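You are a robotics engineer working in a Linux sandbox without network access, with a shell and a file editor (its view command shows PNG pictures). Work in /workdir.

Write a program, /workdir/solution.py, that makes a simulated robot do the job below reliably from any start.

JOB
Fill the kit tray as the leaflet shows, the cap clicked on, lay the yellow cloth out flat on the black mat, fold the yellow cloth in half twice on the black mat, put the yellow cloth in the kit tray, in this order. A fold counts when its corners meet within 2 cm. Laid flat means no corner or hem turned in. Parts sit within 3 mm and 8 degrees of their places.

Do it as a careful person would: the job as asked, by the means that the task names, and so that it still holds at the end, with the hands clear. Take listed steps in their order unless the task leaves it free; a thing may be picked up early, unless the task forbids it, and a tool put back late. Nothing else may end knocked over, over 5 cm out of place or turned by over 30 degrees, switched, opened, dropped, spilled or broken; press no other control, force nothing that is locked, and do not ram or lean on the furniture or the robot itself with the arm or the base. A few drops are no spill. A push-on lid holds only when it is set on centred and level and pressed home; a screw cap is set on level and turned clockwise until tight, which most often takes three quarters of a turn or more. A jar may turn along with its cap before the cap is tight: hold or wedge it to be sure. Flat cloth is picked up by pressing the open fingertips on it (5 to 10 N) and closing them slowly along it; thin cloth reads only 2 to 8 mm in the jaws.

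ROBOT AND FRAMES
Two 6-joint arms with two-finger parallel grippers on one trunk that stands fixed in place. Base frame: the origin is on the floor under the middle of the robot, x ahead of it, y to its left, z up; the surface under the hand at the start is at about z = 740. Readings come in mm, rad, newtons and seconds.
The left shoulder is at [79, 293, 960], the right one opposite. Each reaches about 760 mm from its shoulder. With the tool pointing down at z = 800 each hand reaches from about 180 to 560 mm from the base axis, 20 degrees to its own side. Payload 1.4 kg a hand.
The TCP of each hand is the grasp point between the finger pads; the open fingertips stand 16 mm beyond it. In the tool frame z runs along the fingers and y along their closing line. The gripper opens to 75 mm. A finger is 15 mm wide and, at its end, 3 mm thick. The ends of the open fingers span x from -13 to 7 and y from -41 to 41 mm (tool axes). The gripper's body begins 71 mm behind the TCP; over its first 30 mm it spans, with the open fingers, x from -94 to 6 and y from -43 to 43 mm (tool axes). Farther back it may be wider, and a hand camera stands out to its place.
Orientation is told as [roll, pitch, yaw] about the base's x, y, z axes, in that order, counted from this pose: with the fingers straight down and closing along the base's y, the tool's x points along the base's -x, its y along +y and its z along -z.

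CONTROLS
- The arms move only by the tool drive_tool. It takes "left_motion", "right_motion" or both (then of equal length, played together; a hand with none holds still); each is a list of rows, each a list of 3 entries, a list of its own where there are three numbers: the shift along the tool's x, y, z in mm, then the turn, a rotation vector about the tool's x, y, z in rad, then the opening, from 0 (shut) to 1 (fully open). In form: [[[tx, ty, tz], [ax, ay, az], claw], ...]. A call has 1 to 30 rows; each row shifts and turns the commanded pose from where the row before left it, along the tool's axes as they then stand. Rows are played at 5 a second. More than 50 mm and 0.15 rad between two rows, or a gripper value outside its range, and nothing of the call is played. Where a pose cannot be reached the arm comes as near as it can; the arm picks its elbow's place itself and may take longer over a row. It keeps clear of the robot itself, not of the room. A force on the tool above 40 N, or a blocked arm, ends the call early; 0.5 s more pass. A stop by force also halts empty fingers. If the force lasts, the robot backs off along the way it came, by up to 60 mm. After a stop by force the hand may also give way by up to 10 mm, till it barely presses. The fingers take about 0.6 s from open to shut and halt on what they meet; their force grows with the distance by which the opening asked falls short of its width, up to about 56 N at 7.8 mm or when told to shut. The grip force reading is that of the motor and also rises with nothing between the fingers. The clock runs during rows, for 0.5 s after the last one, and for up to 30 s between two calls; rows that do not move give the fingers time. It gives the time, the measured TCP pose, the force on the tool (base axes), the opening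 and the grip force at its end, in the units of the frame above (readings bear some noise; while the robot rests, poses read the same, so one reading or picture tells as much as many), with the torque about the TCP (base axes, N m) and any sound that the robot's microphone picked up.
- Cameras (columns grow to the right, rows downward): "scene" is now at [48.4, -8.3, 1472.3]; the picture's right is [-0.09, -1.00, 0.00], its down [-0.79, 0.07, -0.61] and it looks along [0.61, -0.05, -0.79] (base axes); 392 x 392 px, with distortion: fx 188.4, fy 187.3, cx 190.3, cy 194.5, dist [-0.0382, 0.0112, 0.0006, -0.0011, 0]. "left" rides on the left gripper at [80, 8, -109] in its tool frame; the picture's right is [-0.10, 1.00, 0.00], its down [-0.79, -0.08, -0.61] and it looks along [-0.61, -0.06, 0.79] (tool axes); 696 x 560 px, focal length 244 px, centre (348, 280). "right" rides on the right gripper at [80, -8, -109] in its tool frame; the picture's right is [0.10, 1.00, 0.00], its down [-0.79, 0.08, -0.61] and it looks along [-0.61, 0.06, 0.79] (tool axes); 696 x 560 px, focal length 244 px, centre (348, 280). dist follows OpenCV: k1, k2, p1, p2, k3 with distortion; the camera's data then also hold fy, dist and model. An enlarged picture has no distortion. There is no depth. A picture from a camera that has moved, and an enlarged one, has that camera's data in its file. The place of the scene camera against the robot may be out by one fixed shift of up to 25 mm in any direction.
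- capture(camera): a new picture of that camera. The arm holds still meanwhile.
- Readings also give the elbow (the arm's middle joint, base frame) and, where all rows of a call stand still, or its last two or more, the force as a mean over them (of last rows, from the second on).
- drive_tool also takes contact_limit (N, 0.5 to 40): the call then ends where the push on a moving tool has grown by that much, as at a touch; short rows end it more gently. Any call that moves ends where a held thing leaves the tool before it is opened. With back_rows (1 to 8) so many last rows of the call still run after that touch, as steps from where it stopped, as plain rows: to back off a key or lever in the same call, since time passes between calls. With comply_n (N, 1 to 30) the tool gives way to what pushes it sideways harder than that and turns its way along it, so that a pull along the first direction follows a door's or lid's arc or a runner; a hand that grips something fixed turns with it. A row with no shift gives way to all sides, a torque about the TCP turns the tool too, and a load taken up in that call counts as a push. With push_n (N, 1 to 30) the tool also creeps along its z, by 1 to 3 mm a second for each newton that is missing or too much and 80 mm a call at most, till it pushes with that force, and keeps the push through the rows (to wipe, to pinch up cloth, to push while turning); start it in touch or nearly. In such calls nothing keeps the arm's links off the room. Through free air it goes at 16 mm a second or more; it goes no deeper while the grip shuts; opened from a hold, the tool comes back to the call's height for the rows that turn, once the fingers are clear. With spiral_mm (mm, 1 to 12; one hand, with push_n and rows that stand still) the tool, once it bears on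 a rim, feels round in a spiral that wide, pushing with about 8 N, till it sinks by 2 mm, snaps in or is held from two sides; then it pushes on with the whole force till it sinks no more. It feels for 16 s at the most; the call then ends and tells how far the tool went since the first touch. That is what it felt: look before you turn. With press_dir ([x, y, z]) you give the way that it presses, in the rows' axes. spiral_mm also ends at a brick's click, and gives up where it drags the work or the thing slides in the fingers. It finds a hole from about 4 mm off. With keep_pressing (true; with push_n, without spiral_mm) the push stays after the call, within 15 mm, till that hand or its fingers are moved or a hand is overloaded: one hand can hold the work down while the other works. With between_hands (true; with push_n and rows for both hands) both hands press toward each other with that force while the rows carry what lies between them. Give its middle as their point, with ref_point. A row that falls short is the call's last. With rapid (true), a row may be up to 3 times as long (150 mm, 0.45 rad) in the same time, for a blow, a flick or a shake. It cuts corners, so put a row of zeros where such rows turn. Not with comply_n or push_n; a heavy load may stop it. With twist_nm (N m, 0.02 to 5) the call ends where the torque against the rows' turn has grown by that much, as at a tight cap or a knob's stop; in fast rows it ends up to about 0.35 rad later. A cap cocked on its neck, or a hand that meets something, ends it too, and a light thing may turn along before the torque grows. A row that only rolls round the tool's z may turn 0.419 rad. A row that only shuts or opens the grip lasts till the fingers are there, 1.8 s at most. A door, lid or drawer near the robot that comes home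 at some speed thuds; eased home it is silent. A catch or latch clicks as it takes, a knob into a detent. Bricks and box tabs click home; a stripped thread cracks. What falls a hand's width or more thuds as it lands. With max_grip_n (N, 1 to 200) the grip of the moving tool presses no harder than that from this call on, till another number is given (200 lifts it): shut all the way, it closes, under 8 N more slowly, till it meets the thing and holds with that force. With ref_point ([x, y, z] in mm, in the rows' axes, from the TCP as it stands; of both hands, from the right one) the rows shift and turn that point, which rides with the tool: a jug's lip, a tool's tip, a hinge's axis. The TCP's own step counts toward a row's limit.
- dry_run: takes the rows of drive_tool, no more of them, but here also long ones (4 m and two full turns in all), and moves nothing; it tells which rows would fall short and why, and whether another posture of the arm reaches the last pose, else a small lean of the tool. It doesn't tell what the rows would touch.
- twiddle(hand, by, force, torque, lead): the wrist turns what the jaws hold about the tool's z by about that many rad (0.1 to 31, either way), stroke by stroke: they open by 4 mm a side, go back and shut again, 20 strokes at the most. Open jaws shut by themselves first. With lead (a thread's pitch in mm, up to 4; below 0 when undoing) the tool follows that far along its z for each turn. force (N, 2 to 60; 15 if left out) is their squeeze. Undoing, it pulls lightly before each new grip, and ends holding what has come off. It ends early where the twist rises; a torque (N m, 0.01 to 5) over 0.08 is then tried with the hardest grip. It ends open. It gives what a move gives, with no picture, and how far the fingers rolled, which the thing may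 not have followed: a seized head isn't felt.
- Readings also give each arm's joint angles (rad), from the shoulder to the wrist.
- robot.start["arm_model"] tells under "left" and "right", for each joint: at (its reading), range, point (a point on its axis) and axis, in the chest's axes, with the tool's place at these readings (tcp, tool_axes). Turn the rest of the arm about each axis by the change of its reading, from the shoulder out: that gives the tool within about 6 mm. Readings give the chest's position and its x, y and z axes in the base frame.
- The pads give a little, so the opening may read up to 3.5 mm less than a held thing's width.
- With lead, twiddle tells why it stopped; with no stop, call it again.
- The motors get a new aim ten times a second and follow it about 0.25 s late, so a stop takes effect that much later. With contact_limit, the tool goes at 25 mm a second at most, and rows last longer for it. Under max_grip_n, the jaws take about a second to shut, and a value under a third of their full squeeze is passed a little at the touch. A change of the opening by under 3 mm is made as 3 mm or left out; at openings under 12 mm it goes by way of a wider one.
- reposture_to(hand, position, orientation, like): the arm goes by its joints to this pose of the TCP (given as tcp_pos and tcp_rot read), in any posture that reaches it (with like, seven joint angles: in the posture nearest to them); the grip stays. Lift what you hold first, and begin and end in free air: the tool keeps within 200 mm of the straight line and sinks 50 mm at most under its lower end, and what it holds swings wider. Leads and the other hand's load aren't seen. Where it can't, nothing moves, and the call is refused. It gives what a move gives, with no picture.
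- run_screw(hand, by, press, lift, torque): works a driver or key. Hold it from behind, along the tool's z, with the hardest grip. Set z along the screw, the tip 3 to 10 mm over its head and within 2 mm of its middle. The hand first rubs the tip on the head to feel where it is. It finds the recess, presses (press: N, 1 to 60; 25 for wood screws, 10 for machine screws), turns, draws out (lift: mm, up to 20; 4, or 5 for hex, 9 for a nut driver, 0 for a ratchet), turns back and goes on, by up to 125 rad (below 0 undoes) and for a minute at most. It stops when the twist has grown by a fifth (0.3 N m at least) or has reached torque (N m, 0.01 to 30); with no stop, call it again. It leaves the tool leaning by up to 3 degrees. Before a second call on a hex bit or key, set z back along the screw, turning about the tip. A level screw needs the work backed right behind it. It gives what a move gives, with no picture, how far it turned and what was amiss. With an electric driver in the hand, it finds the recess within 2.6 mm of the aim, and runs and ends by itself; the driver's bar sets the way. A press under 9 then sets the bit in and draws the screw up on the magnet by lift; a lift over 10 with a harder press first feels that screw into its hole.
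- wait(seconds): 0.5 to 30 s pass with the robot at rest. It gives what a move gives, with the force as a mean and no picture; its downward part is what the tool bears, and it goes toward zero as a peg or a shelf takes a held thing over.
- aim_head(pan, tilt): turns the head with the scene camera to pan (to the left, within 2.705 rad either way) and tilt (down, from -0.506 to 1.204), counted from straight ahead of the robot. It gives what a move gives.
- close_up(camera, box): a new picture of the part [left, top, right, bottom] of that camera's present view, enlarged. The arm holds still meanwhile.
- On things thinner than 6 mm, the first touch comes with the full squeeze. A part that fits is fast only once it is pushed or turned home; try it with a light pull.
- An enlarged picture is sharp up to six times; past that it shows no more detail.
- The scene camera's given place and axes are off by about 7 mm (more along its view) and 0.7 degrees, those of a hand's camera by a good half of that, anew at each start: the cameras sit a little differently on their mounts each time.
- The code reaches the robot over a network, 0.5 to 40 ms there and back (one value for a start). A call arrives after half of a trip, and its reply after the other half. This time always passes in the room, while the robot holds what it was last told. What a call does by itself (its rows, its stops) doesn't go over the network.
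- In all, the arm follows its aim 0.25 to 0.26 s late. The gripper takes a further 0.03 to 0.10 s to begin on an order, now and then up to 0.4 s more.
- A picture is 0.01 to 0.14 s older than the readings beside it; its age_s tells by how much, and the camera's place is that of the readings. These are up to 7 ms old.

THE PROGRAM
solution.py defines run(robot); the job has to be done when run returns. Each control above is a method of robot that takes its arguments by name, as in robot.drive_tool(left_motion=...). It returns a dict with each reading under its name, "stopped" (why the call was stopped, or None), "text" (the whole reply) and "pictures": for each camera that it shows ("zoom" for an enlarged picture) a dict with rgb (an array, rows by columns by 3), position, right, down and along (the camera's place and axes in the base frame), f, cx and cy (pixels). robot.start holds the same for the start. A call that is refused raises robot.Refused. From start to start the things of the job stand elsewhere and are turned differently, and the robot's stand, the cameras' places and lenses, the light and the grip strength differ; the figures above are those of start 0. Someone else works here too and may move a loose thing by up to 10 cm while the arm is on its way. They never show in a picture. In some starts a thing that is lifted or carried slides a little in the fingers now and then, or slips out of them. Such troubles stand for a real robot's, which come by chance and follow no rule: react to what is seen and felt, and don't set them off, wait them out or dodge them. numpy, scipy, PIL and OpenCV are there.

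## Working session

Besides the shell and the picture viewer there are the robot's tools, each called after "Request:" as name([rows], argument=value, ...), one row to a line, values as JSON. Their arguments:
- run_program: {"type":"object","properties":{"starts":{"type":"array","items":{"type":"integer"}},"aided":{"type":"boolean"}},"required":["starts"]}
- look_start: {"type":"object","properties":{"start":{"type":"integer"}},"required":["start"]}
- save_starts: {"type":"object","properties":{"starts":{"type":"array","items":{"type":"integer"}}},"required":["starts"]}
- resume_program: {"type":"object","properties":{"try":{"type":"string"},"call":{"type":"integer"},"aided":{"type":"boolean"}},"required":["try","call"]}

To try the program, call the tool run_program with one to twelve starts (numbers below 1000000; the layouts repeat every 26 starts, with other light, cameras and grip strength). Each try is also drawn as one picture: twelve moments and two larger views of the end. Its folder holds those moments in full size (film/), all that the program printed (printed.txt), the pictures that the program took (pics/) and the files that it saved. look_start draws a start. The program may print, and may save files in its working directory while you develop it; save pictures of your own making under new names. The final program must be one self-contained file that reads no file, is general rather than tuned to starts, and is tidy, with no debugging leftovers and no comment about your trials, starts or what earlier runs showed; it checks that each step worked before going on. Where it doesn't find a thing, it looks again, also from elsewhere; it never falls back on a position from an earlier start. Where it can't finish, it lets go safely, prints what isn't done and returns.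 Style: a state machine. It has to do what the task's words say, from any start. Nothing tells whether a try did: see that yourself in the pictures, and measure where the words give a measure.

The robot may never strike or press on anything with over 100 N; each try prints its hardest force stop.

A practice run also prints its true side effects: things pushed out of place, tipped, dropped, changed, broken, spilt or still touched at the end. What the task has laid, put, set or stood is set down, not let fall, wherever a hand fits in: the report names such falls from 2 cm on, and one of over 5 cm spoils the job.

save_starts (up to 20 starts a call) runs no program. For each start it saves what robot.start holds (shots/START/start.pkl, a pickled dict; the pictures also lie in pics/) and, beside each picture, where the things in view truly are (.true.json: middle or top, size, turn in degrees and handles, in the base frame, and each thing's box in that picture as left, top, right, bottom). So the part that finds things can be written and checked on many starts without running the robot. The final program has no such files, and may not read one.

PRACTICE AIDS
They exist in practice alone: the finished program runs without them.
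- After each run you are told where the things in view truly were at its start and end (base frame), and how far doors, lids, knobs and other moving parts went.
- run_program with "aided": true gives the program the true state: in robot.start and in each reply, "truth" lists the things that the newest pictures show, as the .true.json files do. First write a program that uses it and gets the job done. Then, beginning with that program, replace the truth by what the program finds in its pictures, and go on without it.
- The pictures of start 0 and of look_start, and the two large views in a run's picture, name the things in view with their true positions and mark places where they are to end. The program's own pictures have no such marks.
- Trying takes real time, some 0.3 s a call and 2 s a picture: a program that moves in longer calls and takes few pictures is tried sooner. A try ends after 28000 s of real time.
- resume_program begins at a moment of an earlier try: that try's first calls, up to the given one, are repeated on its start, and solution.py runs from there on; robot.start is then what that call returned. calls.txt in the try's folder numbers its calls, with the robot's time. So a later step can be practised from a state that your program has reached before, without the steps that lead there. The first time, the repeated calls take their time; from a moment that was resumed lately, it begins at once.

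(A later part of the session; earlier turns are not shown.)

```bash
cd /workdir && cat src/62_folding.py
```

```text
# ---------------------------------------------------------------- folding the cloth and putting it away

JAW_GAP = 28.0
PIN_GAP = 46.0
CREASE_GAP = 56.0
STRIP_HALF = np.array([63.0, 125.0])
PAD_HALF = np.array([63.0, 63.0])
STRIP_BITE = np.array([22.0, 28.0])         # the lower fingertip's aim: in from the hem, back from its loose corners
PAD_BITE = np.array([31.0, 24.0])
RIDGE = 22.0                                # how far a pinched crease lies inside the jaws


def jaw_axes(way, tilt, sense):
    """Axes of a hand whose fingers lean towards the heading way, one finger above the other."""
    return hand_axes(way + sense * np.pi / 2, tilt, way)


def jaw_tcp(xy, height, axes, gap=JAW_GAP):
    """The TCP that puts the tip of the lower finger at this place."""
    return tcp_for(at(xy, height), axes) + axes[..., 1] * np.sign(axes[..., 2:, 1]) * (gap / 2 + 3)


def jaw_tip(arm):
    position, axes = arm.pose
    return position - jaw_tcp([0, 0], -TABLE_Z, axes, arm.gap)


class Hem:
    """An open edge of folded cloth, between two of its corners: the end of the fold and the loose corners.

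    A finger that is under the fold can run along the hem and so get under all layers at the corners."""

    def __init__(self, corners, folded, loose):
        self.folded, self.loose, self.opposite = corners[folded], corners[loose], corners[(2 * loose - folded) % 4]
        self.inward = unit(corners[(2 * folded - loose) % 4] - self.folded + self.opposite - self.loose)
        self.sense = np.sign(cross2(self.inward, self.loose - self.folded))
        self.along = left_of(self.inward) * self.sense
        self.door = self.folded + self.inward * 22

    def pad(self):
        """The place of the pad that comes of turning this hem of a strip over, and the ends of the pad's hem at that fold."""
        return Frame(self.opposite - (self.along + self.inward) * PAD_HALF[0], heading(self.along)), (0, 3)[::int(self.sense)]

    def spot(self, bite):
        return self.loose + self.inward * bite[0] - self.along * bite[1]

    def way(self, angle):
        """The heading that is turned by this angle from along the hem towards the cloth."""
        return heading(self.along) - self.sense * angle


class Slip:
    """How one hand gets to grip a hem near its loose corners while the other pins the cloth down."""

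    def __init__(self, arm, hem, spot, entry, grip, cost):
        self.arm, self.hem, self.spot, self.entry, self.grip, self.cost = arm, hem, spot, entry, grip, cost
        self.pin = self.poses = self.exit = None

    def axes(self, shares):
        """The hand's axes when its angle and its tilt have gone these shares of the way from the entry to the grip."""
        angle, tilt = self.entry + (self.grip - self.entry) * shares
        return jaw_axes(self.hem.way(angle), tilt, self.hem.sense)

    def doorstep(self, depth):
        return self.hem.door + towards(self.hem.way(self.entry[0])) * depth

    def turned(self, turn, tilt, twist):
        """The hand's axes when the gripped corners have been turned over, like a page, by this angle."""
        way = self.hem.way(self.grip[0])
        bend = (np.pi / 2 - tilt) * np.cos(turn)
        return (rot_z(twist) @ rot(np.r_[left_of(self.hem.inward), 0] * turn) @ rot(np.r_[left_of(towards(way)), 0] * bend)
                @ jaw_axes(way, np.pi / 2, self.hem.sense))


class FoldHands(SpreadHands):
    """Grips the loose corners of folded cloth between the flats of the fingers, which leaves no crease."""

    SHORT, ALONG, ARC = 6.0, 4.0, 92.0

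    def cheapest(self, arm, axes, cost, stations, **options):
        """The index of the cheapest axes that allow the lower fingertip at each (xy, height, gap), or None."""
        good = np.all([self.rig.allows(arm, jaw_tcp(xy, height, axes, gap), axes, 0.13, 8, skim=14, **options)
                       for xy, height, gap in stations], 0) & (cost < np.inf)
        return np.flatnonzero(good)[cost[good].argmin()] if good.any() else None

    def slip_plans(self, arm, hem, bite, depths):
        """Ways for a hand to grip a hem near its loose corners, starting with its fingertip at these depths in the door."""
        angle, tilt = grid(np.arange(0.5, 1.01, 0.1), [0.9, 1.0, 1.1])
        cost = 3 * (angle - 0.7) ** 2 + 2 * (1.1 - tilt)
        spot = hem.spot(bite)
        i = self.cheapest(arm, jaw_axes(hem.way(angle), tilt, hem.sense), cost,
                          [(hem.door + towards(hem.way(angle)) * depth, height, JAW_GAP) for depth in depths for height in (0, 45)])
        if i is None:
            return
        entry, entry_cost = np.array([angle[i], tilt[i]]), cost[i]
        angle, tilt = grid(np.arange(0.6, 1.11, 0.1), [0.7, 0.8, 0.9])
        cost = entry_cost + 2 * (angle - 0.8) ** 2 + (0.9 - tilt)
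        while (i := self.cheapest(arm, jaw_axes(hem.way(angle), tilt, hem.sense), cost,
                                  [(spot, 0, JAW_GAP), (spot, 5, 3), (spot, 50, 3)])) is not None:
            plan = Slip(arm, hem, spot, entry, np.array([angle[i], tilt[i]]), cost[i])
            if self.cheapest(arm, plan.axes([1, 0])[None], np.zeros(1), [(spot, 0, JAW_GAP)]) is not None:
                yield plan
            cost = np.where(angle < angle[i], cost, np.inf)

    def plan_page(self, plan):
        """Add the poses that turn the gripped end over, like a page, on to the other end; True if there are any."""
        hem, start = plan.hem, plan.spot
        end = hem.opposite + hem.along * (self.ALONG - STRIP_BITE[1]) - hem.inward * (STRIP_BITE[0] + self.SHORT)
        tilt, twist = grid(np.arange(0.4, 0.91, 0.1), np.arange(-3, 4) * 0.1)
        cost = 0.6 * np.abs(0.8 - tilt) + 8 * twist ** 2
        way = hem.way(-plan.grip[0]) + twist
        out = end + hem.inward * 22 - towards(way) * 8
        i = self.cheapest(plan.arm, jaw_axes(way, tilt, -hem.sense), cost,
                          [(end + hem.inward * 10, 10, 3), (end, 45, 3), (out, 10, 25), (out, 40, 25)])
        if i is None:
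            return False
        plan.poses, plan.exit, plan.cost = [], np.r_[out[i] - end, 3], plan.cost + cost[i]
        for turn in np.linspace(0, np.pi, 11)[1:]:
            share = (1 - np.cos(turn)) / 2
            axes = plan.turned(turn, plan.grip[1] if turn < np.pi / 2 else tilt[i], twist[i] * share)
            tip = at(start + (end - start) * share, 14 + self.ARC * np.sin(turn))
            plan.poses.append((tip - axes @ [-3.0, 0.0, TIP], axes))
        return self.rig.allows(plan.arm, *map(np.array, zip(*plan.poses)), 0.1, 8, skim=14).all()

    def plan_delivery(self, plan, pad, bed):
        """Add the poses that lay the gripped pad in the bed, its far corner first; True if there are any."""
        quarter, skew, twist, tilt = grid(np.arange(4), np.arange(-3, 4) * 0.1, np.arange(-2, 3) * 0.15, np.arange(0.3, 0.91, 0.15))
        cost = 3 * skew ** 2 + 3 * twist ** 2 + 0.5 * np.abs(tilt - 0.65)
        turn = bed.yaw + quarter * np.pi / 2 + skew - pad.yaw
        ahead = towards(heading(pad.xy - plan.spot) + turn)
        end = bed.xy - ahead * (norm(pad.xy - plan.spot) - 2)
        way = plan.hem.way(plan.grip[0]) + turn + twist
        axes = jaw_axes(way, tilt, plan.hem.sense)
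        path = [(end + ahead * forward, height, 3) for forward, height in ((75, 185), (75, 135), (35, 55), (0, 16))]
        i = self.cheapest(plan.arm, axes, cost, path + [(end, 16, 20), (end - towards(way) * 20, 45, 20)], ignore=("bed",))
        if i is None:
            return False
        plan.poses = [(jaw_tcp(xy[i], height, axes[i], 3), axes[i]) for xy, height, _ in path]
        plan.exit, plan.cost = np.r_[-towards(way[i]) * 26, 20], plan.cost + cost[i]
        return True

    def plan_pin(self, plan):
        """Find where and how the other hand can press the cloth down with both fingertips, near the fold; True if it can."""
        rig, hem, arm, other = self.rig, plan.hem, plan.arm, self.rig.other(plan.arm)
        stations = [(plan.doorstep(-20), 50, 0), (plan.doorstep(14), 0, 0), (plan.spot, 0, 1)]
        stations += [(hem.door + (plan.spot - hem.door) * share, 0, [1, 0]) for share in (0.4, 0.7, 1)]
        passing = [arm.balls(jaw_tcp(xy, height, plan.axes(shares)), plan.axes(shares), JAW_GAP) for xy, height, shares in stations]
        passing = np.vstack([centres for centres, _ in passing]), np.hstack([radii for _, radii in passing])
        swing, tilt, depth, opening = grid(np.arange(-6, 7) * 0.3, np.arange(0, 0.91, 0.15), [70, 80, 90, 100], [PIN_GAP, 0])
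        yaw = heading(hem.door - other.base) + swing
        axes = hand_axes(yaw, tilt)
        reach = axes[:, :2, 1] * (np.sign(axes[:, :2, 1] @ hem.along) * opening / 2)[:, None]
        spots = hem.folded + hem.inward * depth[:, None] + hem.along * 16 + reach
        cost = (depth - 70) / 60 + 0.5 * (opening == 0) + 0.1 * tilt + 0.02 * swing ** 2
        good = np.abs(depth + 2 * reach @ hem.inward - 88) < 25
        for height in (0, 62):
            good[good] = rig.allows(other, tcp_for(at(spots[good], height), axes[good]), axes[good], skim=8)
        if good.any():
            cost[good] += crowding(ball_gap(other.balls(tcp_for(at(spots[good]), axes[good]), axes[good], PIN_GAP), passing) + APART - 12)
        i = np.where(good, cost, np.inf).argmin()
        plan.pin, plan.cost = (spots[i], axes[i], opening[i]), plan.cost + cost[i] / 2
        return good[i] and cost[i] < np.inf

    def best_pinned(self, plans):
        return next((plan for plan in sorted(plans, key=lambda plan: plan.cost)[:4] if self.plan_pin(plan)), None)

    def plan_quartering(self, arm, strip, side):
        """A hand's cheapest second fold for a strip whose loose edges lie to this side of its frame's x, or None."""
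        hem = Hem(strip.world(box_corners(STRIP_HALF)), *((1, 0) if arm is self.rig.left else (2, 3))[::side])
        return self.best_pinned(filter(self.plan_page, self.slip_plans(arm, hem, STRIP_BITE, (14,))))

    def plan_packing(self, pad, corners, ends, bed):
        """The cheapest way to grip the pad by the hem with these ends and lay it in the bed, or None."""
        plans = [next(self.slip_plans(arm, Hem(corners, *ends), PAD_BITE, (-20, 14)), None) for arm in self.rig.arms]
        return self.best_pinned([plan for plan in plans if plan and self.plan_delivery(plan, pad, bed)])

    def best_place(self, frame, half, turns, worth, pace):
        """Of the places on the mat for a cloth of this half size, the best as (cost, place, plan), or None.

        worth(place, limit) gives (cost, plan) or None; a shift by pace from frame counts as a cost of 1."""
        mat, places, best = self.rig.mat, [], (3.0, None)
        for x, y, turn in zip(*grid(np.arange(-80, 81, 20), np.arange(-105, 106, 21), turns)):
            place = Frame(mat.world([x, y]), frame.yaw + turn)
            if (np.abs(mat.local(place.world(box_corners(half)))) < MAT_HALF - 16).all():
                places.append(((norm(place.xy - frame.xy) + 100 * abs(turn)) / pace, place))
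        for effort, place in sorted(places, key=lambda place: place[0]):
            if effort > best[0] - 0.1:
                break
            found = worth(place, best[0] - effort)
            if found is not None and effort + found[0] < best[0]:
                best = (effort + found[0], place, found[1])
        return best[1] and best

    def plan_shove(self, pad, ends, bed):
        """The place and the shove that bring the pad to where it can be gripped well, or None."""
        def worth(place, limit):
            plan = self.plan_packing(place, place.world(box_corners(PAD_HALF)), ends, bed)
            if plan is None or 2 * plan.cost > limit:
                return None
            turn = wrap(place.yaw - pad.yaw)
            track = np.linspace(pad.xy, place.xy, int(max(abs(turn) / 0.09, norm(place.xy - pad.xy) / 12)) + 2)
            shoves = [(shove[0], {arm: track}, shove[1]) for arm in self.rig.arms if (shove := self.shove_plan({arm: track}, turn))]
            return (2 * plan.cost, min(shoves, key=lambda shove: shove[0])[1:]) if shoves else None

        return self.best_place(pad, PAD_HALF, np.arange(-12, 13) * 0.25, worth, 400.0)

    def plan_halving(self, corners, bed):
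        """How two hands pinch the flat cloth on its middle line and lay it down doubled, or None.

        Gives the spots, the postures, the turn, the paths and the plan for the second fold."""
        left, right = self.rig.arms
        middles, options = (corners + np.roll(corners, -1, 0)) / 2, []
        for i, side, folder in itertools.product(range(4), (1, -1), self.rig.arms):
            line = unit(middles[i] - middles[i - 2])
            spots = {left: middles[i] - line * 18, right: middles[i - 2] + line * 18}
            frame, span = Frame(corners.mean(0), heading(line) - np.pi / 2), norm(spots[left] - spots[right]) / 2 - 1
            pinch = self.plan(spots, dict.fromkeys(spots, left_of(line)), senses={folder: -folder.side})
            if pinch is None:
                continue

            def worth(place, limit):
                fold = self.plan_quartering(folder, place, side)
                if fold is None or fold.cost > limit:
                    return None
                paths = {arm: [at(place.world([side * (back + RIDGE - STRIP_HALF[0]), arm.side * span]), height)
                               for back, height in ((165, 135), (150, 100), (50, 34), (0, 20))] for arm in spots}
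                turn = place.yaw - frame.yaw
                return fold.cost + self.carry_cost(paths, turn, trail=fold.hem.along), (spots, pinch[1], turn, paths, fold)

            self.adopt(pinch[1])
            found = self.best_place(frame, STRIP_HALF, np.arange(-6, 7) * 0.2, worth, 600.0)
            if found is not None:
                options.append((pinch[0] + found[0], found[2]))
        best = (np.inf, None)
        for cost, plan in sorted(options, key=lambda option: option[0]):
            packing = cost + 0.3 < best[0] and self.plan_shove(*plan[-1].hem.pad(), bed)
            if packing and cost + packing[0] / 2 < best[0]:
                best = (cost + packing[0] / 2, plan)
        return best[1]

    def flaps(self, arm, inward):
        """How far the pinched cloth reaches to the left and to the right of a line that runs inward from the fingers."""
        view, steps = self.rig.hand_view(arm), np.arange(70, 135, 0.5)
        points = self.touch(arm) + inward * np.arange(0, 31, 5)[:, None, None] + left_of(inward) * np.outer([1, -1], steps)[:, None, :, None]
        pixels = view.project(at(points, 2))
        reaches = steps[0] + 0.5 * (sample(yellowness(view.rgb), pixels) > 0.6).sum(-1)
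        seen = view.sees(pixels).all(-1); SNAP2(view, 'flaps_' + arm.name, pixels)
        return np.array([np.median(side[good]) for side, good in zip(reaches, seen)]) if seen.any(1).all() else None

    def pinch_evenly(self, spots):
        """Pinch the flat cloth on its middle line, and again where the two flaps come out unequal.

        Gives the length of each hand's flaps, or None if the cloth is not held."""
        rig, lengths = self.rig, {}
        inward = {arm: unit(spots[rig.other(arm)] - spots[arm]) for arm in spots}
        for last in (False, False, False, True):
            held, again = self.pinch(spots, CREASE_GAP), {}
            for arm, xy in spots.items():
                flaps = self.flaps(arm, inward[arm]) if self.holds(arm) else np.zeros(2)
                log('   flaps', arm.name, flaps, 'gap', arm.gap, 'miss', ((self.touch(arm) - xy) @ np.c_[inward[arm], left_of(inward[arm])]).round(1)); FLAPS(arm, inward[arm])
                lengths[arm] = 100.0 if flaps is None else flaps.mean()
                if flaps is not None and (np.ptp(flaps) > 5 or not self.holds(arm)):
                    again[arm] = xy + left_of(inward[arm]) * np.clip((flaps[0] - flaps[1]) / 2, -12, 12)
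            if not again or last:
                return lengths if held else None
            still = {arm: (spots[arm], spots[arm]) for arm in again}
            self.hover({arm: spots[arm] for arm in again}, 2, step=6)
            self.slide(still, 6, rows=2)
            self.slide(still, 6, (0, CREASE_GAP))
            self.hover({arm: spots[arm] for arm in again}, 16, step=6)
            spots = again

    def halve(self, spots, ways, turn, paths, fold):
        """Make the first fold, and leave one finger under its end; False if the cloth was not caught."""
        rig, arm = self.rig, fold.arm
        self.approach(spots, ways, CREASE_GAP)
        lengths = self.pinch_evenly(spots)
        if lengths is None:
            self.spread({hand: self.axes[hand][:2, 1] for hand in spots}, 20)
            return False
        excess = {hand: np.clip((lengths[hand] - lengths[rig.other(hand)]) / 2, -5, 5) for hand in spots}
        paths = {hand: np.array(path) - np.r_[fold.hem.along, 0] * excess[hand] for hand, path in paths.items()}
        self.carry({hand: [self.tip(hand) + UP * 130, path[0]] for hand, path in paths.items()}, turn)
        self.carry({hand: path[1:] for hand, path in paths.items()}, trail=fold.hem.along)
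        rig.settle(*spots)
        log('   lean', [(hand.name, (hand.goal[1][:2, 2] @ fold.hem.along).round(2), (hand.goal[1][:2, 2] @ fold.hem.inward).round(2)) for hand in spots]); REL('laid', fold)
        if not self.holds(*spots):
            return False
        tip, axes = jaw_tip(arm), arm.goal[1]
        gaps = np.linspace(3, JAW_GAP, 6)
        rig.play({arm: rig.joint_path(arm, [(jaw_tcp(tip, tip[2] - TABLE_Z, axes, gap), axes) for gap in gaps])}, {arm: gaps / FULL_GAP})
        self.holding.discard(arm)
        self.follow({arm: [(jaw_tcp(fold.doorstep(26), 6, fold.axes(0)), fold.axes(0))]}, step=12); REL('swivel', fold)
        self.withdraw(rig.other(arm))
        return True

    def skim(self, arm, stations, rows):
        """Take the lower fingertip through (xy, height, axes), a few at a time, holding it to its line.

        A fingertip that touches the mat digs in, so it is raised a little whenever it does."""
        lead, first, raised = np.zeros(3), 0, 0.0
        while first < len(stations):
            part = stations[first:first + rows]
            path = self.rig.joint_path(arm, [(jaw_tcp(xy, height + raised, axes) + lead, axes) for xy, height, axes in part])
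            if self.rig.play({arm: path}, contact_limit=16):
                lead = lead + np.clip(0.6 * (at(part[-1][0], part[-1][1] + raised) - jaw_tip(arm)), -1.5, 1.5)
                first, raised = first + rows, raised + 0.7 * (arm.force[2] > 8)
            else:
                raised += 1.0
                self.rig.shift(arm, UP * 2)
            if raised > 4:
                raise Trouble("a finger stuck on the mat")

    def pin(self, plan):
        other, (spot, axes, opening) = self.rig.other(plan.arm), plan.pin
        log('   pin', ((spot - plan.hem.folded) @ np.c_[plan.hem.inward, plan.hem.along]).round(), (axes[:2, 1] @ np.c_[plan.hem.inward, plan.hem.along]).round(1), opening)
        self.approach({other: spot}, {other: (0, axes)}, opening)
        self.hover({other: spot}, 25)
        self.rig.settle(other, within=3)
        self.hover({other: spot}, 4, step=7)
        self.slide({other: (spot, spot)}, 8, rows=2)

    def feel_floor(self, arm, xy, axes):
        """Touch the mat with the lower fingertip; gives the height at which that seems to be."""
        touch = self.rig.joint_path(arm, [(jaw_tcp(xy, 0, axes), axes)])[0]
        self.rig.play({arm: [(arm.aim + touch) / 2, touch] + [touch + arm.give(touch, -UP * 5)] * 2})
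        return jaw_tip(arm)[2] - TABLE_Z

    def enter(self, plan):
        """Slip the lower finger under the fold from outside; gives the floor's height."""
        rig, arm, axes = self.rig, plan.arm, plan.axes(0)
        outside, inside = plan.doorstep(-20), plan.doorstep(14)
        above, near = rig.joint_path(arm, [(jaw_tcp(outside, height, axes), axes) for height in (50, 12)])
        rig.swing({arm: above}, claws={arm: JAW_GAP / FULL_GAP})
        rig.play({arm: [(above + near) / 2, near]})
        rig.settle(arm)
        floor = self.feel_floor(arm, outside, axes)
        heights = floor + 2.2 + np.array([2.5, 2, 1, 0.5, 0, 0, 0, 0, 0, 0.5, 1, 1])
        self.skim(arm, [(xy, height, axes) for xy, height in zip(np.linspace(outside, inside, 12), heights)], 2)
        return floor

    def slip(self, plan, floor, thickness):
        """Run the lower finger along the hem and grip; True if the jaws hold all layers, which are at least this thick."""
        rig, arm, hem, other = self.rig, plan.arm, plan.hem, self.rig.other(plan.arm)
        inside = jaw_tip(arm)[:2]
        drift = hem.inward * ((plan.spot - inside) @ hem.inward)
        self.skim(arm, [(inside + (plan.spot - inside - drift) * share + drift * min(3 * share, 1), floor + 3.5,
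                         plan.axes([min(3 * share, 1), 0])) for share in np.linspace(0, 1, 13)[1:]], 4)
        shares = np.minimum(np.arange(8) / 5, 1)
        turns, gaps = [plan.axes([1, share]) for share in shares], JAW_GAP + (3 - JAW_GAP) * shares
        shutting = rig.joint_path(arm, [(jaw_tcp(plan.spot, floor + 4, axes, gap), axes) for axes, gap in zip(turns, gaps)])
        rig.play({arm: shutting}, {arm: (gaps - 3) / FULL_GAP})
        self.adopt({arm: (0, turns[-1])})
        self.holding.add(arm)
        log('   slip gap', arm.gap, arm.name, 'cost', round(plan.cost, 2), plan.entry.round(1), plan.grip.round(1), 'floor', round(floor, 1)); REL('slip', plan)
        if not (held := arm.gap >= thickness):
            self.slip_out(arm, np.r_[-towards(hem.way(plan.grip[0])) * 26, 5])
        self.hover({other: plan.pin[0]}, 6)
        for _ in range(2):
            rig.edge_away(other)
        rig.park(other)
        return held

    def slip_out(self, arm, way):
        """Open the jaws and draw the lower finger this way out from under the cloth."""
        position, axes = arm.goal
        position = position + axes[:, 1] * np.sign(axes[2, 1]) * 8
        self.follow({arm: [(position, axes)]}, claws={arm: 20 / FULL_GAP}, step=4)
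        self.holding.discard(arm)
        self.follow({arm: [(position + way, axes)]}, step=8)
        self.rig.play({arm: np.linspace(arm.aim, self.rig.raised(arm, arm.aim, 45), 6)[1:]})

    def quarter(self, plan):
        """With a finger under the strip's end, make the second fold; False if the jaws did not get both layers."""
        self.pin(plan); REL('pinned', plan); MARK('pinned', plan=plan)
        if not self.slip(plan, self.feel_floor(plan.arm, plan.doorstep(26), plan.axes(0)), 1.9):
            return False
        MARK('slip', plan=plan); self.follow({plan.arm: plan.poses})
        self.rig.settle(plan.arm); REL('down', plan)
        self.slip_out(plan.arm, plan.exit); REL('out', plan)
        return True

    def deliver(self, plan):
        """Grip the pad and lay it in the bed; False if the jaws did not get all layers."""
        rig, arm = self.rig, plan.arm
        MARK('pad', plan=plan); self.pin(plan)
        if not self.slip(plan, self.enter(plan), 3.9):
            return False
        rig.shift(arm, UP * 45)
        rig.swing({arm: rig.joint_path(arm, plan.poses[:1])[0]}); CLOTH('   over')
        self.follow({arm: plan.poses[1:]}, step=12)
        rig.settle(arm); CLOTH('   down')
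        self.slip_out(arm, plan.exit)
        return True
```

```bash
cd /workdir && cat src/60_cloth_moves.py src/55_cloth_sight.py
```

```text
# ---------------------------------------------------------------- handling cloth

PINCH_GAP = 50.0
APART = 22.0                                # the least gap between the two arms


def crowding(gaps):
    """What it costs that the two arms come this near each other."""
    return np.where(gaps > APART, np.clip((APART + 35 - gaps) / 50, 0, 1) ** 2, np.inf)


def tcp_for(tips, axes):
    """The TCP that puts the lowest point of the shut fingertips at tips."""
    return tips - axes @ [-3.0, 0.0, TIP] + UP * 10 * np.abs(axes[..., 2, :1])


def cheapest_pair(options):
    """The cost and the numbers of the cheapest among one or two arms' (costs, balls) that keep them apart, or None."""
    if min(len(costs) for costs, _ in options) == 0:
        return None
    if len(options) == 1:
        return options[0][0].min(), [options[0][0].argmin()]
    for count, enough in ((1, 0.02), (14, 0.3), (50, np.inf)):
        few = [np.argsort(costs)[np.unique((np.linspace(0, 1, count) ** 3 * (len(costs) - 1)).astype(int))] for costs, _ in options]
        (first, (ones, radii)), (second, (others, _)) = options
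        gaps = ball_gap((ones[few[0], None], radii), (others[None, few[1]], radii))
        sums = first[few[0], None] + second[few[1]] + crowding(gaps.reshape(*gaps.shape[:2], -1).min(-1))
        if sums.min() - first.min() - second.min() < enough:
            return sums.min(), [numbers[i] for numbers, i in zip(few, np.unravel_index(sums.argmin(), sums.shape))]
    return None


class ClothHands:
    """Pinches cloth and carries it along paths of the fingertips."""

    TURN, TILT, ROLL = grid(np.arange(-4, 5) * 0.2, np.arange(-9, 13) * 0.1, np.arange(-4, 5) * 0.24)
    SWIVELS = Rotation.from_euler("ZXY", np.stack([TURN, ROLL, -TILT], -1)).as_matrix()

    def __init__(self, rig, bench):
        self.rig, self.bench = rig, bench
        self.yaw, self.axes, self.bite = {}, {}, {}
        self.holding, self.untouched = set(), False

    def tip(self, arm):
        position, axes = arm.goal
        return position - tcp_for(np.zeros(3), axes)

    def can_touch(self, arm, spots, axes, opening, room=0.12):
        """For any number of spots and axes, whether the fingers can come down on the bench there and touch nothing else."""
        rig, positions = self.rig, tcp_for(at(spots), axes)
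        good = rig.allows(arm, positions, axes, room, 10) & rig.allows(arm, positions + UP * 58, axes, room, 10)
        good[good] = rig.clearance(positions[good], axes[good], skim=40, gap=opening) > 6
        return good

    def postures(self, arm, xy, closing, leeway, senses):
        """The costs, yaws and axes of the ways to pinch at xy with the jaws shutting along the line closing."""
        out = heading(xy - arm.base)
        offs = np.arange(-int(leeway / 0.1), int(leeway / 0.1) + 1) * 0.1
        yaws = heading(closing) + np.concatenate([offs + sense * np.pi / 2 for sense in senses])
        yaw, tilt = grid(out + wrap(yaws - out), np.arange(-0.5, 0.96, 0.05))
        axes = hand_axes(yaw, tilt)
        good = self.can_touch(arm, xy, axes, PINCH_GAP)
        for shift in (25, -15):
            good &= self.rig.allows(arm, tcp_for(at(xy + towards(out) * shift, 50), axes), axes)
        cost = 0.5 * np.abs(tilt) + 0.1 * (yaw - out) ** 2 + 4 * (towards(yaw) @ closing) ** 2
        return cost[good], yaw[good], axes[good]

    def plan(self, spots, closings, leeway=0.0, senses=None):
        """The cost and each hand's (yaw, axes) for pinching at {arm: xy}, or None.

        A hand that is named in senses must face to that side of its closing line."""
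        ways = {arm: self.postures(arm, xy, closings[arm], leeway, [senses[arm]] if arm in (senses or ()) else [1, -1])
                for arm, xy in spots.items()}
        best = cheapest_pair([(cost, arm.balls(tcp_for(at(spots[arm]), axes), axes)) for arm, (cost, _, axes) in ways.items()])
        return best and (best[0], {arm: (ways[arm][1][i], ways[arm][2][i]) for arm, i in zip(ways, best[1])})

    def pose(self, arm, xy, height):
        return tcp_for(at(xy, height), self.axes[arm]), self.axes[arm]

    def slide(self, strokes, push, gaps=None, rows=7, others=None):
        """Press the fingertips on the bench and draw them along {arm: (from, to)} while the jaws go through gaps."""
        paths = dict(others or {})
        for arm, (start, end) in strokes.items():
            touches = self.rig.joint_path(arm, [self.pose(arm, xy, 2) for xy in np.linspace(start, end, rows + 1)])
            paths[arm] = [q + arm.give(q, -UP * push) for q in touches]
        claws = None if gaps is None else dict.fromkeys(strokes, np.linspace(*gaps, rows + 1) / FULL_GAP)
        return self.rig.play(paths, claws)

    def shove_plan(self, tracks, turn):
        """The cost and the hands' axes for drawing fingertips along {arm: points} while they turn, or None.

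        A hand that does it alone has its jaws open, so both of its fingertips must be level."""
        options, ways = [], {}
        for arm, points in tracks.items():
            out = np.arctan2(*(points - arm.base).T[::-1])
            swing, tilt = grid(np.arange(-6, 7) * 0.3, np.arange(0, 0.91, 0.15))
            axes = hand_axes(out.mean() + swing[:, None] + turn * np.linspace(-0.5, 0.5, len(points)), tilt[:, None],
                             out if len(tracks) == 2 else None)
            good = self.can_touch(arm, points, axes, 0 if len(tracks) == 2 else 64).all(1)
            ways[arm], some = axes[good], [0, len(points) // 2, -1]
            balls = arm.balls(tcp_for(at(points), axes[good])[:, some], axes[good][:, some])
            options.append(((0.5 * tilt + 0.1 * swing ** 2)[good], balls))
        best = cheapest_pair(options)
        return best and (best[0], {arm: ways[arm][i] for arm, i in zip(ways, best[1])})

    def shove(self, tracks, axes, push=4.0):
        """Press the fingertips on the cloth and draw it along {arm: points}."""
        rig, starts = self.rig, {arm: points[0] for arm, points in tracks.items()}
        self.approach(starts, {arm: (0, axes[arm][0]) for arm in tracks}, 0 if len(tracks) == 2 else 64)
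        self.hover(starts, 16)
        rig.settle(*starts, within=2.5)
        self.hover(starts, 2, step=6)
        self.slide({arm: (xy, xy) for arm, xy in starts.items()}, push, rows=1)
        aims = {arm: points[-1] for arm, points in tracks.items()}
        ends = {arm: aims[arm] + self.touch(arm) - starts[arm] for arm in tracks}
        touches = {arm: rig.joint_path(arm, zip(tcp_for(at(tracks[arm], 2), axes[arm]), axes[arm])) for arm in tracks}
        rig.play({arm: [q + arm.give(q, -UP * push) for q in touches[arm]] for arm in tracks})
        self.axes = {arm: axes[arm][-1] for arm in tracks}
        for _ in range(3):
            strokes = {arm: (xy, xy + ends[arm] - self.touch(arm)) for arm, xy in aims.items()}
            if max(norm(end - start) for start, end in strokes.values()) < 2:
                break
            self.slide(strokes, push, rows=1)
            aims = {arm: end for arm, (_, end) in strokes.items()}
        self.rise({arm: self.touch(arm) for arm in tracks})

    def rise(self, spots):
        """Stop pressing at {arm: xy} and lift the hands off the cloth."""
        self.hover(spots, 4, step=50)
        self.rig.play({arm: np.linspace(arm.aim, self.rig.raised(arm, arm.aim, 45), 5)[1:] for arm in spots})

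    def touch(self, arm):
        """Where over the bench the fingertips are."""
        position, axes = arm.pose
        return (position - tcp_for(np.zeros(3), axes))[:2]

    def hover(self, spots, height, **options):
        self.follow({arm: [self.pose(arm, xy, height)] for arm, xy in spots.items()}, **options)

    def follow(self, goals, **options):
        if not self.rig.move(goals, **options):
            raise Trouble("a hand was stopped on its way: " + str(self.rig.reply["stopped"]))

    def adopt(self, ways):
        for arm, way in ways.items():
            self.yaw[arm], self.axes[arm] = way

    def approach(self, spots, ways, opening, waiting=None):
        """Swing the hands to over {arm: xy}, while another may go to wait at the joint readings {arm: q}."""
        self.adopt(ways)
        goals = {arm: self.rig.joint_path(arm, [self.pose(arm, xy, 60)])[0] for arm, xy in spots.items()} | (waiting or {})
        self.rig.swing(goals, claws=dict.fromkeys(goals, opening / FULL_GAP))
        untouched, self.untouched = self.untouched, False
        if untouched and not self.bench.cloth_unmoved():
            raise Trouble("the cloth has been moved")

    def pinch(self, spots, opening, push=6.0, slack=None):
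        """Pinch the cloth at {arm: xy}, while a hand that holds it already gives way by {arm: shift}; True if all hold it."""
        rig, still = self.rig, {arm: (xy, xy) for arm, xy in spots.items()}
        self.hover(spots, 16, claws=dict.fromkeys(spots, opening / FULL_GAP))
        rig.settle(*spots, within=2.5)
        self.hover(spots, 2, step=6)
        self.slide(still, push, rows=2)
        self.holding |= set(spots)
        others = {arm: rig.joint_path(arm, [(arm.goal[0] + shift * min(i / 5, 1), arm.goal[1]) for i in range(1, 9)])
                  for arm, shift in (slack or {}).items()}
        if not self.slide(still, push, (opening, 0), others=others):
            rig.sync(*spots)
            self.slide(still, push, (0, 0), 4)
        self.hover(spots, 8, claws=dict.fromkeys(spots, 0))
        return self.holds(*spots)

    def best_pinch(self, arm, near, outward, opening, give):
        """The spot and the (yaw, axes) that pinch the cloth the farthest outward, as the hand's camera shows it; or None."""
        rig, other, options = self.rig, self.rig.other(arm), []
        turns, tilt = np.array([0, -0.3, 0.3, -0.6, 0.6]), np.arcsin(-self.axes[arm][2, 0])
        rests = [other.balls(other.goal[0] + shift, other.goal[1]) for shift in (0, give)]
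        for turn, spots in zip(turns, pinch_spots(rig.hand_view(arm), near, outward, towards(self.yaw[arm] + turns + np.pi / 2), opening)):
            index, change = grid(np.arange(len(spots)), np.arange(-3, 4) * 0.12)
            spots, axes = spots[index], hand_axes(self.yaw[arm] + turn, np.clip(tilt + change, -0.5, 1.0))
            good = self.can_touch(arm, spots, axes, opening, 0.05) & (rig.mat.local(spots)[:, 0] > -MAT_HALF[0] - 3)
            for height, rest in itertools.product((0, 55), rests):
                good[good] = ball_gap(arm.balls(tcp_for(at(spots[good], height), axes[good]), axes[good]), rest) > APART - 6
            merits = spots @ outward - 25 * abs(turn) - 8 * np.abs(change)
            options += [(merits[i], spots[i], (self.yaw[arm] + turn, axes[i])) for i in np.flatnonzero(good)]
        return max(options, key=lambda option: option[0])[1:] if options else None

    def take(self, arm, near, outward, opening, give=np.zeros(3)):
        """With the hand hovering near it, pinch the point of the cloth that juts outward; True if it holds.

        The other hand gives way by so much meanwhile."""
        for _ in range(3):
            found = self.best_pinch(arm, near, outward, opening, give)
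            if found is None:
                return log('   no spot', arm.name)
            log('   take', arm.name, (found[0] - near).round(), round(found[1][0] - self.yaw[arm], 2))
            near, (self.yaw[arm], self.axes[arm]) = found
            self.hover({arm: near}, 50, claws={arm: opening / FULL_GAP})
            if self.pinch({arm: near}, opening, slack={self.rig.other(arm): give} if give.any() else None):
                self.bite[arm] = opening
                return True
            opening, give = opening + 10, np.zeros(3)
            self.hover({arm: near}, 55, claws={arm: opening / FULL_GAP})
            self.holding.discard(arm)
        return False

    def spread(self, outward, opening=PINCH_GAP):
        """Let go by undoing the pinch: press on the cloth and draw the outer fingers along {arm: outward}."""
        self.axes = {arm: arm.goal[1] for arm in outward}
        spots = {arm: self.tip(arm)[:2] for arm in outward}
        ends = {}
        for arm, axes in self.axes.items():
            ends[arm] = spots[arm] + axes[:2, 1] * np.sign(axes[:2, 1] @ outward[arm]) * (opening / 2 + 5)
        self.hover(spots, 2, step=6)
        self.slide({arm: (xy, xy) for arm, xy in spots.items()}, 4, rows=2)
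        self.slide({arm: (spots[arm], ends[arm]) for arm in spots}, 4, (0, opening + 8))
        self.holding -= set(spots)
        self.rise(ends)

    def holds(self, *arms):
        return all(0.5 < arm.gap < 25 for arm in arms)

    def carry_axes(self, arm, tip, turn, last, level=False, trail=None):
        """The hand's possible axes with its fingertips at tip, what they cost in twist of the cloth, and the arm's balls."""
        axes = rot_z(self.yaw[arm] + turn) @ self.SWIVELS @ rot_z(-self.yaw[arm]) @ self.axes[arm]
        cost = self.TURN ** 2 + 0.5 * self.TILT ** 2 + 0.5 * self.ROLL ** 2
        if level and last:
            cost = np.where(self.ROLL == 0, cost + 8 * self.TURN ** 2, np.inf)
        if trail is not None:
            lean = self.ROLL * (left_of(towards(self.yaw[arm] + turn)) @ trail)
            cost = cost + 30 * (self.TURN ** 2 + self.TILT ** 2) + (0.75 - lean) * (0.5 + 4 * last)
        good = cost < np.inf
        good[good] = self.rig.allows(arm, tcp_for(tip, axes[good]), axes[good], 0.16, 13)
        for side, height in itertools.product((-28, 28), (2, 50)) if level and last else ():
            good[good] = self.rig.allows(arm, tcp_for(at(tip[:2] + axes[good, :2, 1] * side, height), axes[good]), axes[good], 0.05, 8)
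        return axes[good], cost[good], arm.balls(tcp_for(tip, axes[good]), axes[good])

    def carry_cost(self, paths, turns, **ending):
        """What it costs to take the hands, turned by turns, along {arm: points}; inf if they cannot go there."""
        stations, total = list(zip(*paths.values())), 0.0
        for i, turn in reversed(list(enumerate(np.broadcast_to(turns, len(stations))))):
            best = cheapest_pair([self.carry_axes(arm, tip, turn, i == len(stations) - 1, **ending)[1:]
                                  for arm, tip in zip(paths, stations[i])])
            if best is None:
                return np.inf
            total += best[0] / len(stations)
        return total

    def carry(self, paths, turn=0.0, step=20.0, **ending):
        """Take the fingertips along {arm: points} while the hands turn.

        Level ends with both fingertips equally high; with trail, the fingers lean that way to lay the ridge over."""
        points = np.array([[self.tip(arm)] + list(path) for arm, path in paths.items()])
        way = np.r_[0, np.cumsum(norm(np.diff(points, axis=1)).max(0) + 1e-6)]
        marks = np.concatenate([np.linspace(a, b, int((b - a) / 50) + 2)[1:] for a, b in zip(way, way[1:])])
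        tips = np.array([[np.interp(marks, way, values) for values in path.T] for path in points]).transpose(2, 0, 1)
        options, choices = [], []
        for mark, station in zip(marks, tips):
            options.append([self.carry_axes(arm, tip, turn * mark / way[-1], mark == marks[-1], **ending) for arm, tip in zip(paths, station)])
            best = cheapest_pair([option[1:] for option in options[-1]])
            if best is None:
                raise Trouble(f"the cloth cannot be carried to {np.round(station.mean(0))}")
            choices.append(best[1])
        goals = {}
        for k, arm in enumerate(paths):
            before, total, backs = arm.goal[1][None], np.zeros(1), []
            for option, choice in zip(options, choices):
                axes, cost, balls = option[k]
                if len(paths) == 2:
                    centres, radii = option[1 - k][2]
                    cost = cost + np.minimum(crowding(ball_gap(balls, (centres[choice[1 - k]], radii))), 100)
                sums = total + 4 * (3 - axes.reshape(-1, 9) @ before.reshape(-1, 9).T)
                before, total = axes, sums.min(1) + cost
                backs.append(sums.argmin(1))
            index, goals[arm] = total.argmin(), []
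            for station, option, choice, back in list(zip(tips, options, choices, backs))[::-1]:
                choice[k], axes, index = index, option[k][0][index], back[index]
                goals[arm].insert(0, (tcp_for(station[k], axes), axes))
            self.yaw[arm], self.axes[arm] = self.yaw[arm] + turn, rot_z(turn) @ self.axes[arm]
        self.follow(goals, step=step)

    def withdraw(self, *arms):
        """Let go of a ridge that lies on its side: open a little and draw the fingers back."""
        self.rig.grip(dict.fromkeys(arms, 0.25), 3)
        self.holding -= set(arms)
        backs = {arm: (arm.goal[0] - arm.goal[1][:, 2] * 30, arm.goal[1]) for arm in arms}
        self.rig.move({arm: [back, (back[0] + UP * 50, back[1])] for arm, back in backs.items()}, step=10)

    def lower(self, arms):
        """Bring the hands that hold the cloth down to the bench, over the mat if they can get there; True if they did."""
        mat = self.rig.mat
        for within in (60, 0, np.inf):
            tips = np.array([self.tip(arm) for arm in arms])
            if tips[:, 2].max() < TABLE_Z + 40:
                return True
            offset = at(mat.world(np.clip(mat.local(tips.mean(0)), -within, within)), 25) - tips.mean(0)
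            with contextlib.suppress(Trouble):
                self.carry({arm: [tip + offset * [1, 1, 0], tip + offset] for arm, tip in zip(arms, tips)})
                return True
        return False

    def let_go(self):
        """Set the cloth down; if two hands cannot do that, one of them leaves it to the other."""
        while self.holding:
            arms = [arm for arm in self.rig.arms if arm in self.holding]
            arms = arms if self.lower(arms) else arms[:1]
            self.rig.grip(dict.fromkeys(arms, 0.6), 5)
            self.holding -= set(arms)
            self.rig.park(*arms)

# ---------------------------------------------------------------- seeing cloth

SIDE = 250.0                                # of the square cloth
OUTLINE_BLUR = 1.5                          # outlines in pictures lie this far outside the cloth


def yellowness(rgb):
    return (np.minimum(rgb[..., 0], 1.5 * rgb[..., 1]) - rgb[..., 2] - np.maximum(rgb[..., 1] - rgb[..., 0], 0)) / (rgb.mean(-1) + 30)


def resample(contour, step=1.0):
    """Evenly spaced points along a closed contour."""
    closed = np.vstack([contour, contour[:1]])
    way = np.r_[0, np.cumsum(norm(np.diff(closed, axis=0)))]
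    marks = np.arange(0, way[-1] - step / 2, step)
    return np.stack([np.interp(marks, way, values) for values in closed.T], -1)


def area(contour):
    return cross2(contour, np.roll(contour, -1, 0)).sum() / 2


def cloth_outline(views, height, middle, half, cell):
    """The counter-clockwise outline of the largest yellow thing round middle, taken to lie at this height, or None;
    and those points of it where it goes on out of sight."""
    steps = np.arange(-half, half, cell)
    points = at(middle + np.stack(np.meshgrid(steps, steps), -1), height)
    yellow, seen = np.zeros((2,) + points.shape[:2], bool)
    for view in views:
        pixels = view.project(points)
        fresh = view.sees(pixels) & ~seen
        yellow[fresh], seen = sample(yellowness(view.rgb), pixels[fresh]) > 0.6, seen | fresh
    mask = ndimage.binary_opening(yellow).astype(np.uint8)
    contours = cv2.findContours(mask, cv2.RETR_EXTERNAL, cv2.CHAIN_APPROX_NONE)[0]
    contour = max(contours, key=cv2.contourArea, default=None)
    if contour is None or cv2.contourArea(contour) * cell ** 2 < 2500:
        return None, None
    columns, rows = contour[:, 0].T
    outline = ndimage.gaussian_filter1d(points[rows, columns, :2], 1.2, axis=0, mode="wrap")
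    cut = ndimage.binary_dilation(~seen, iterations=3, border_value=1)[rows, columns]
    return resample(outline if area(outline) > 0 else outline[::-1]), outline[cut]


class Corner:
    """A jutting point of an outline, and the belief that it is one of the cloth's own corners.

    Such a corner is sharp and evenly lit, whereas the end of a fold is blunt and shaded."""

    def __init__(self, outline, index, views):
        self.index, self.xy = index, outline[index]
        self.ahead, self.behind = (unit(outline[(index + sense * np.arange(14, 24)) % len(outline)].mean(0)
                                        - outline[(index + sense * np.arange(2, 8)) % len(outline)].mean(0)) for sense in (1, -1))
        self.inward = towards(heading(self.ahead) + (heading(self.behind) - heading(self.ahead)) % (2 * np.pi) / 2)
        offsets = np.stack(np.meshgrid(*[np.arange(-36, 37.0)] * 2), -1)
        points, near = at(self.xy + offsets, 3), norm(offsets) < 36
        view = max(views, key=lambda view: view.sees(view.project(points)).sum())
        pixels = view.project(points)
        inside = ndimage.binary_erosion(sample(yellowness(view.rgb), pixels) > 0.6, iterations=2) & near & view.sees(pixels)
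        light = ndimage.gaussian_filter(np.log(sample(view.gray, pixels) + 1) * inside, 1.2)[inside]
        shading = np.std(light / ndimage.gaussian_filter(inside * 1.0, 1.2)[inside]) if inside.sum() > 40 else 1.0
        width = norm(outline[(index + 40) % len(outline)] - outline[index - 40])
        self.belief = expit(4.2 - 15.2 * inside.sum() / near.sum() - 0.68 * np.log(shading + 0.005) - width / 30)


def find_corners(outline, views):
    before, after = np.roll(outline, 9, 0) - outline, np.roll(outline, -9, 0) - outline
    bend = np.arctan2(cross2(-before, after), np.sum(-before * after, -1))
    peaks = (bend == ndimage.maximum_filter1d(bend, 21, mode="wrap")) & (bend > 0.45)
    return [Corner(outline, index, views) for index in np.flatnonzero(peaks)]


def pinch_spots(view, near, outward, lines, opening):
    """For each closing line, the outmost places round near where both open fingertips land on the cloth."""
    steps = np.arange(-100, 101.0)
    cells = near + np.stack(np.meshgrid(steps, steps, indexing="ij"), -1)
    pixels = view.project(at(cells, 2))
    cloth = (sample(yellowness(view.rgb), pixels) > 0.6) & view.sees(pixels)
    depth = ndimage.distance_transform_edt(ndimage.binary_closing(cloth, iterations=2))
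    for line in lines:
        firm = np.min([ndimage.shift(depth, line * share * opening, order=1) for share in (-0.5, 0, 0.5)], 0) >= 9
        spots = cells[firm & (norm(cells - near) < 65)]
        spots = spots[np.argsort(-spots @ outward)]
        yield spots[np.unique((np.linspace(0, 1, 50) ** 2 * (len(spots) - 1)).astype(int))[:len(spots)]]


class Sheet:
    """The outline of the cloth as it lies, and the four-sided shape that fits it.

    Seen along the heading nearest to yaw, the corners are far left, near left, near right and far right."""

    def __init__(self, outline, yaw=0.0):
        self.outline, self.area = outline, area(outline)
        centre, _, angle = cv2.minAreaRect(outline.astype(np.float32))
        frame = Frame(centre, yaw + wrap(4 * (np.radians(angle) - yaw)) / 4)
        self.tips = (frame.local(outline) @ box_corners([1, 1]).T).argmax(0)
        lines = []
        for first, last in zip(self.tips, np.roll(self.tips, -1)):
            count = max((last - first) % len(outline), 12)
            points = outline[(first + np.arange(count // 10, count - count // 10)) % len(outline)]
            fit = cv2.fitLine(points.astype(np.float32), cv2.DIST_HUBER, 1.0, 0.01, 0.01).ravel().astype(float)
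            along = fit[:2] * np.sign(fit[:2] @ (points[-1] - points[0]))
            lines.append((fit[2:] + left_of(along) * OUTLINE_BLUR, along))
        self.corners = np.array([a + u * cross2(b - a, v) / max(cross2(u, v), 0.3)
                                 for (a, u), (b, v) in zip(lines[-1:] + lines, lines)])
        self.centre = self.corners.mean(0)
        self.edges = np.roll(self.corners, -1, 0) - self.corners
        self.sides = norm(self.edges)
        self.diagonals = norm(self.corners[:2] - self.corners[2:])
        self.frame = Frame(self.centre, heading(self.edges[2] - self.edges[0] + left_of(self.edges[1] - self.edges[3])))
        self.half = np.array([self.sides[::2].mean(), self.sides[1::2].mean()]) / 2
        self.nicks = np.array([norm(outline - corner).min() for corner in self.corners])
        misses = np.abs(np.min(cross2(unit(self.edges), outline[:, None] - self.corners), 1) + OUTLINE_BLUR)
        self.bulge = misses[(norm(outline[:, None] - self.corners) > 1.5 * self.nicks + 15).all(1)].max(initial=0)

    @property
    def open(self):
        """Whether it is the whole square, but for ripples and tucked corners."""
        return np.abs(self.sides - SIDE).max() < 22 and self.area > SIDE ** 2 * 0.96 and self.nicks.max() < 36 and self.bulge < 11

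    @property
    def flat(self):
        """Whether it is the whole square, with no corner or hem turned in."""
        return (self.open and np.abs(self.sides - SIDE - 2).max() < 7 and np.ptp(self.diagonals) < 8
                and self.nicks.max() < 5 and self.bulge < 7)

    @property
    def quartered(self):
        """Whether it is folded twice, with the corners meeting."""
        return np.abs(self.half - 65).max() < 12 and 14000 < self.area < 20500
```

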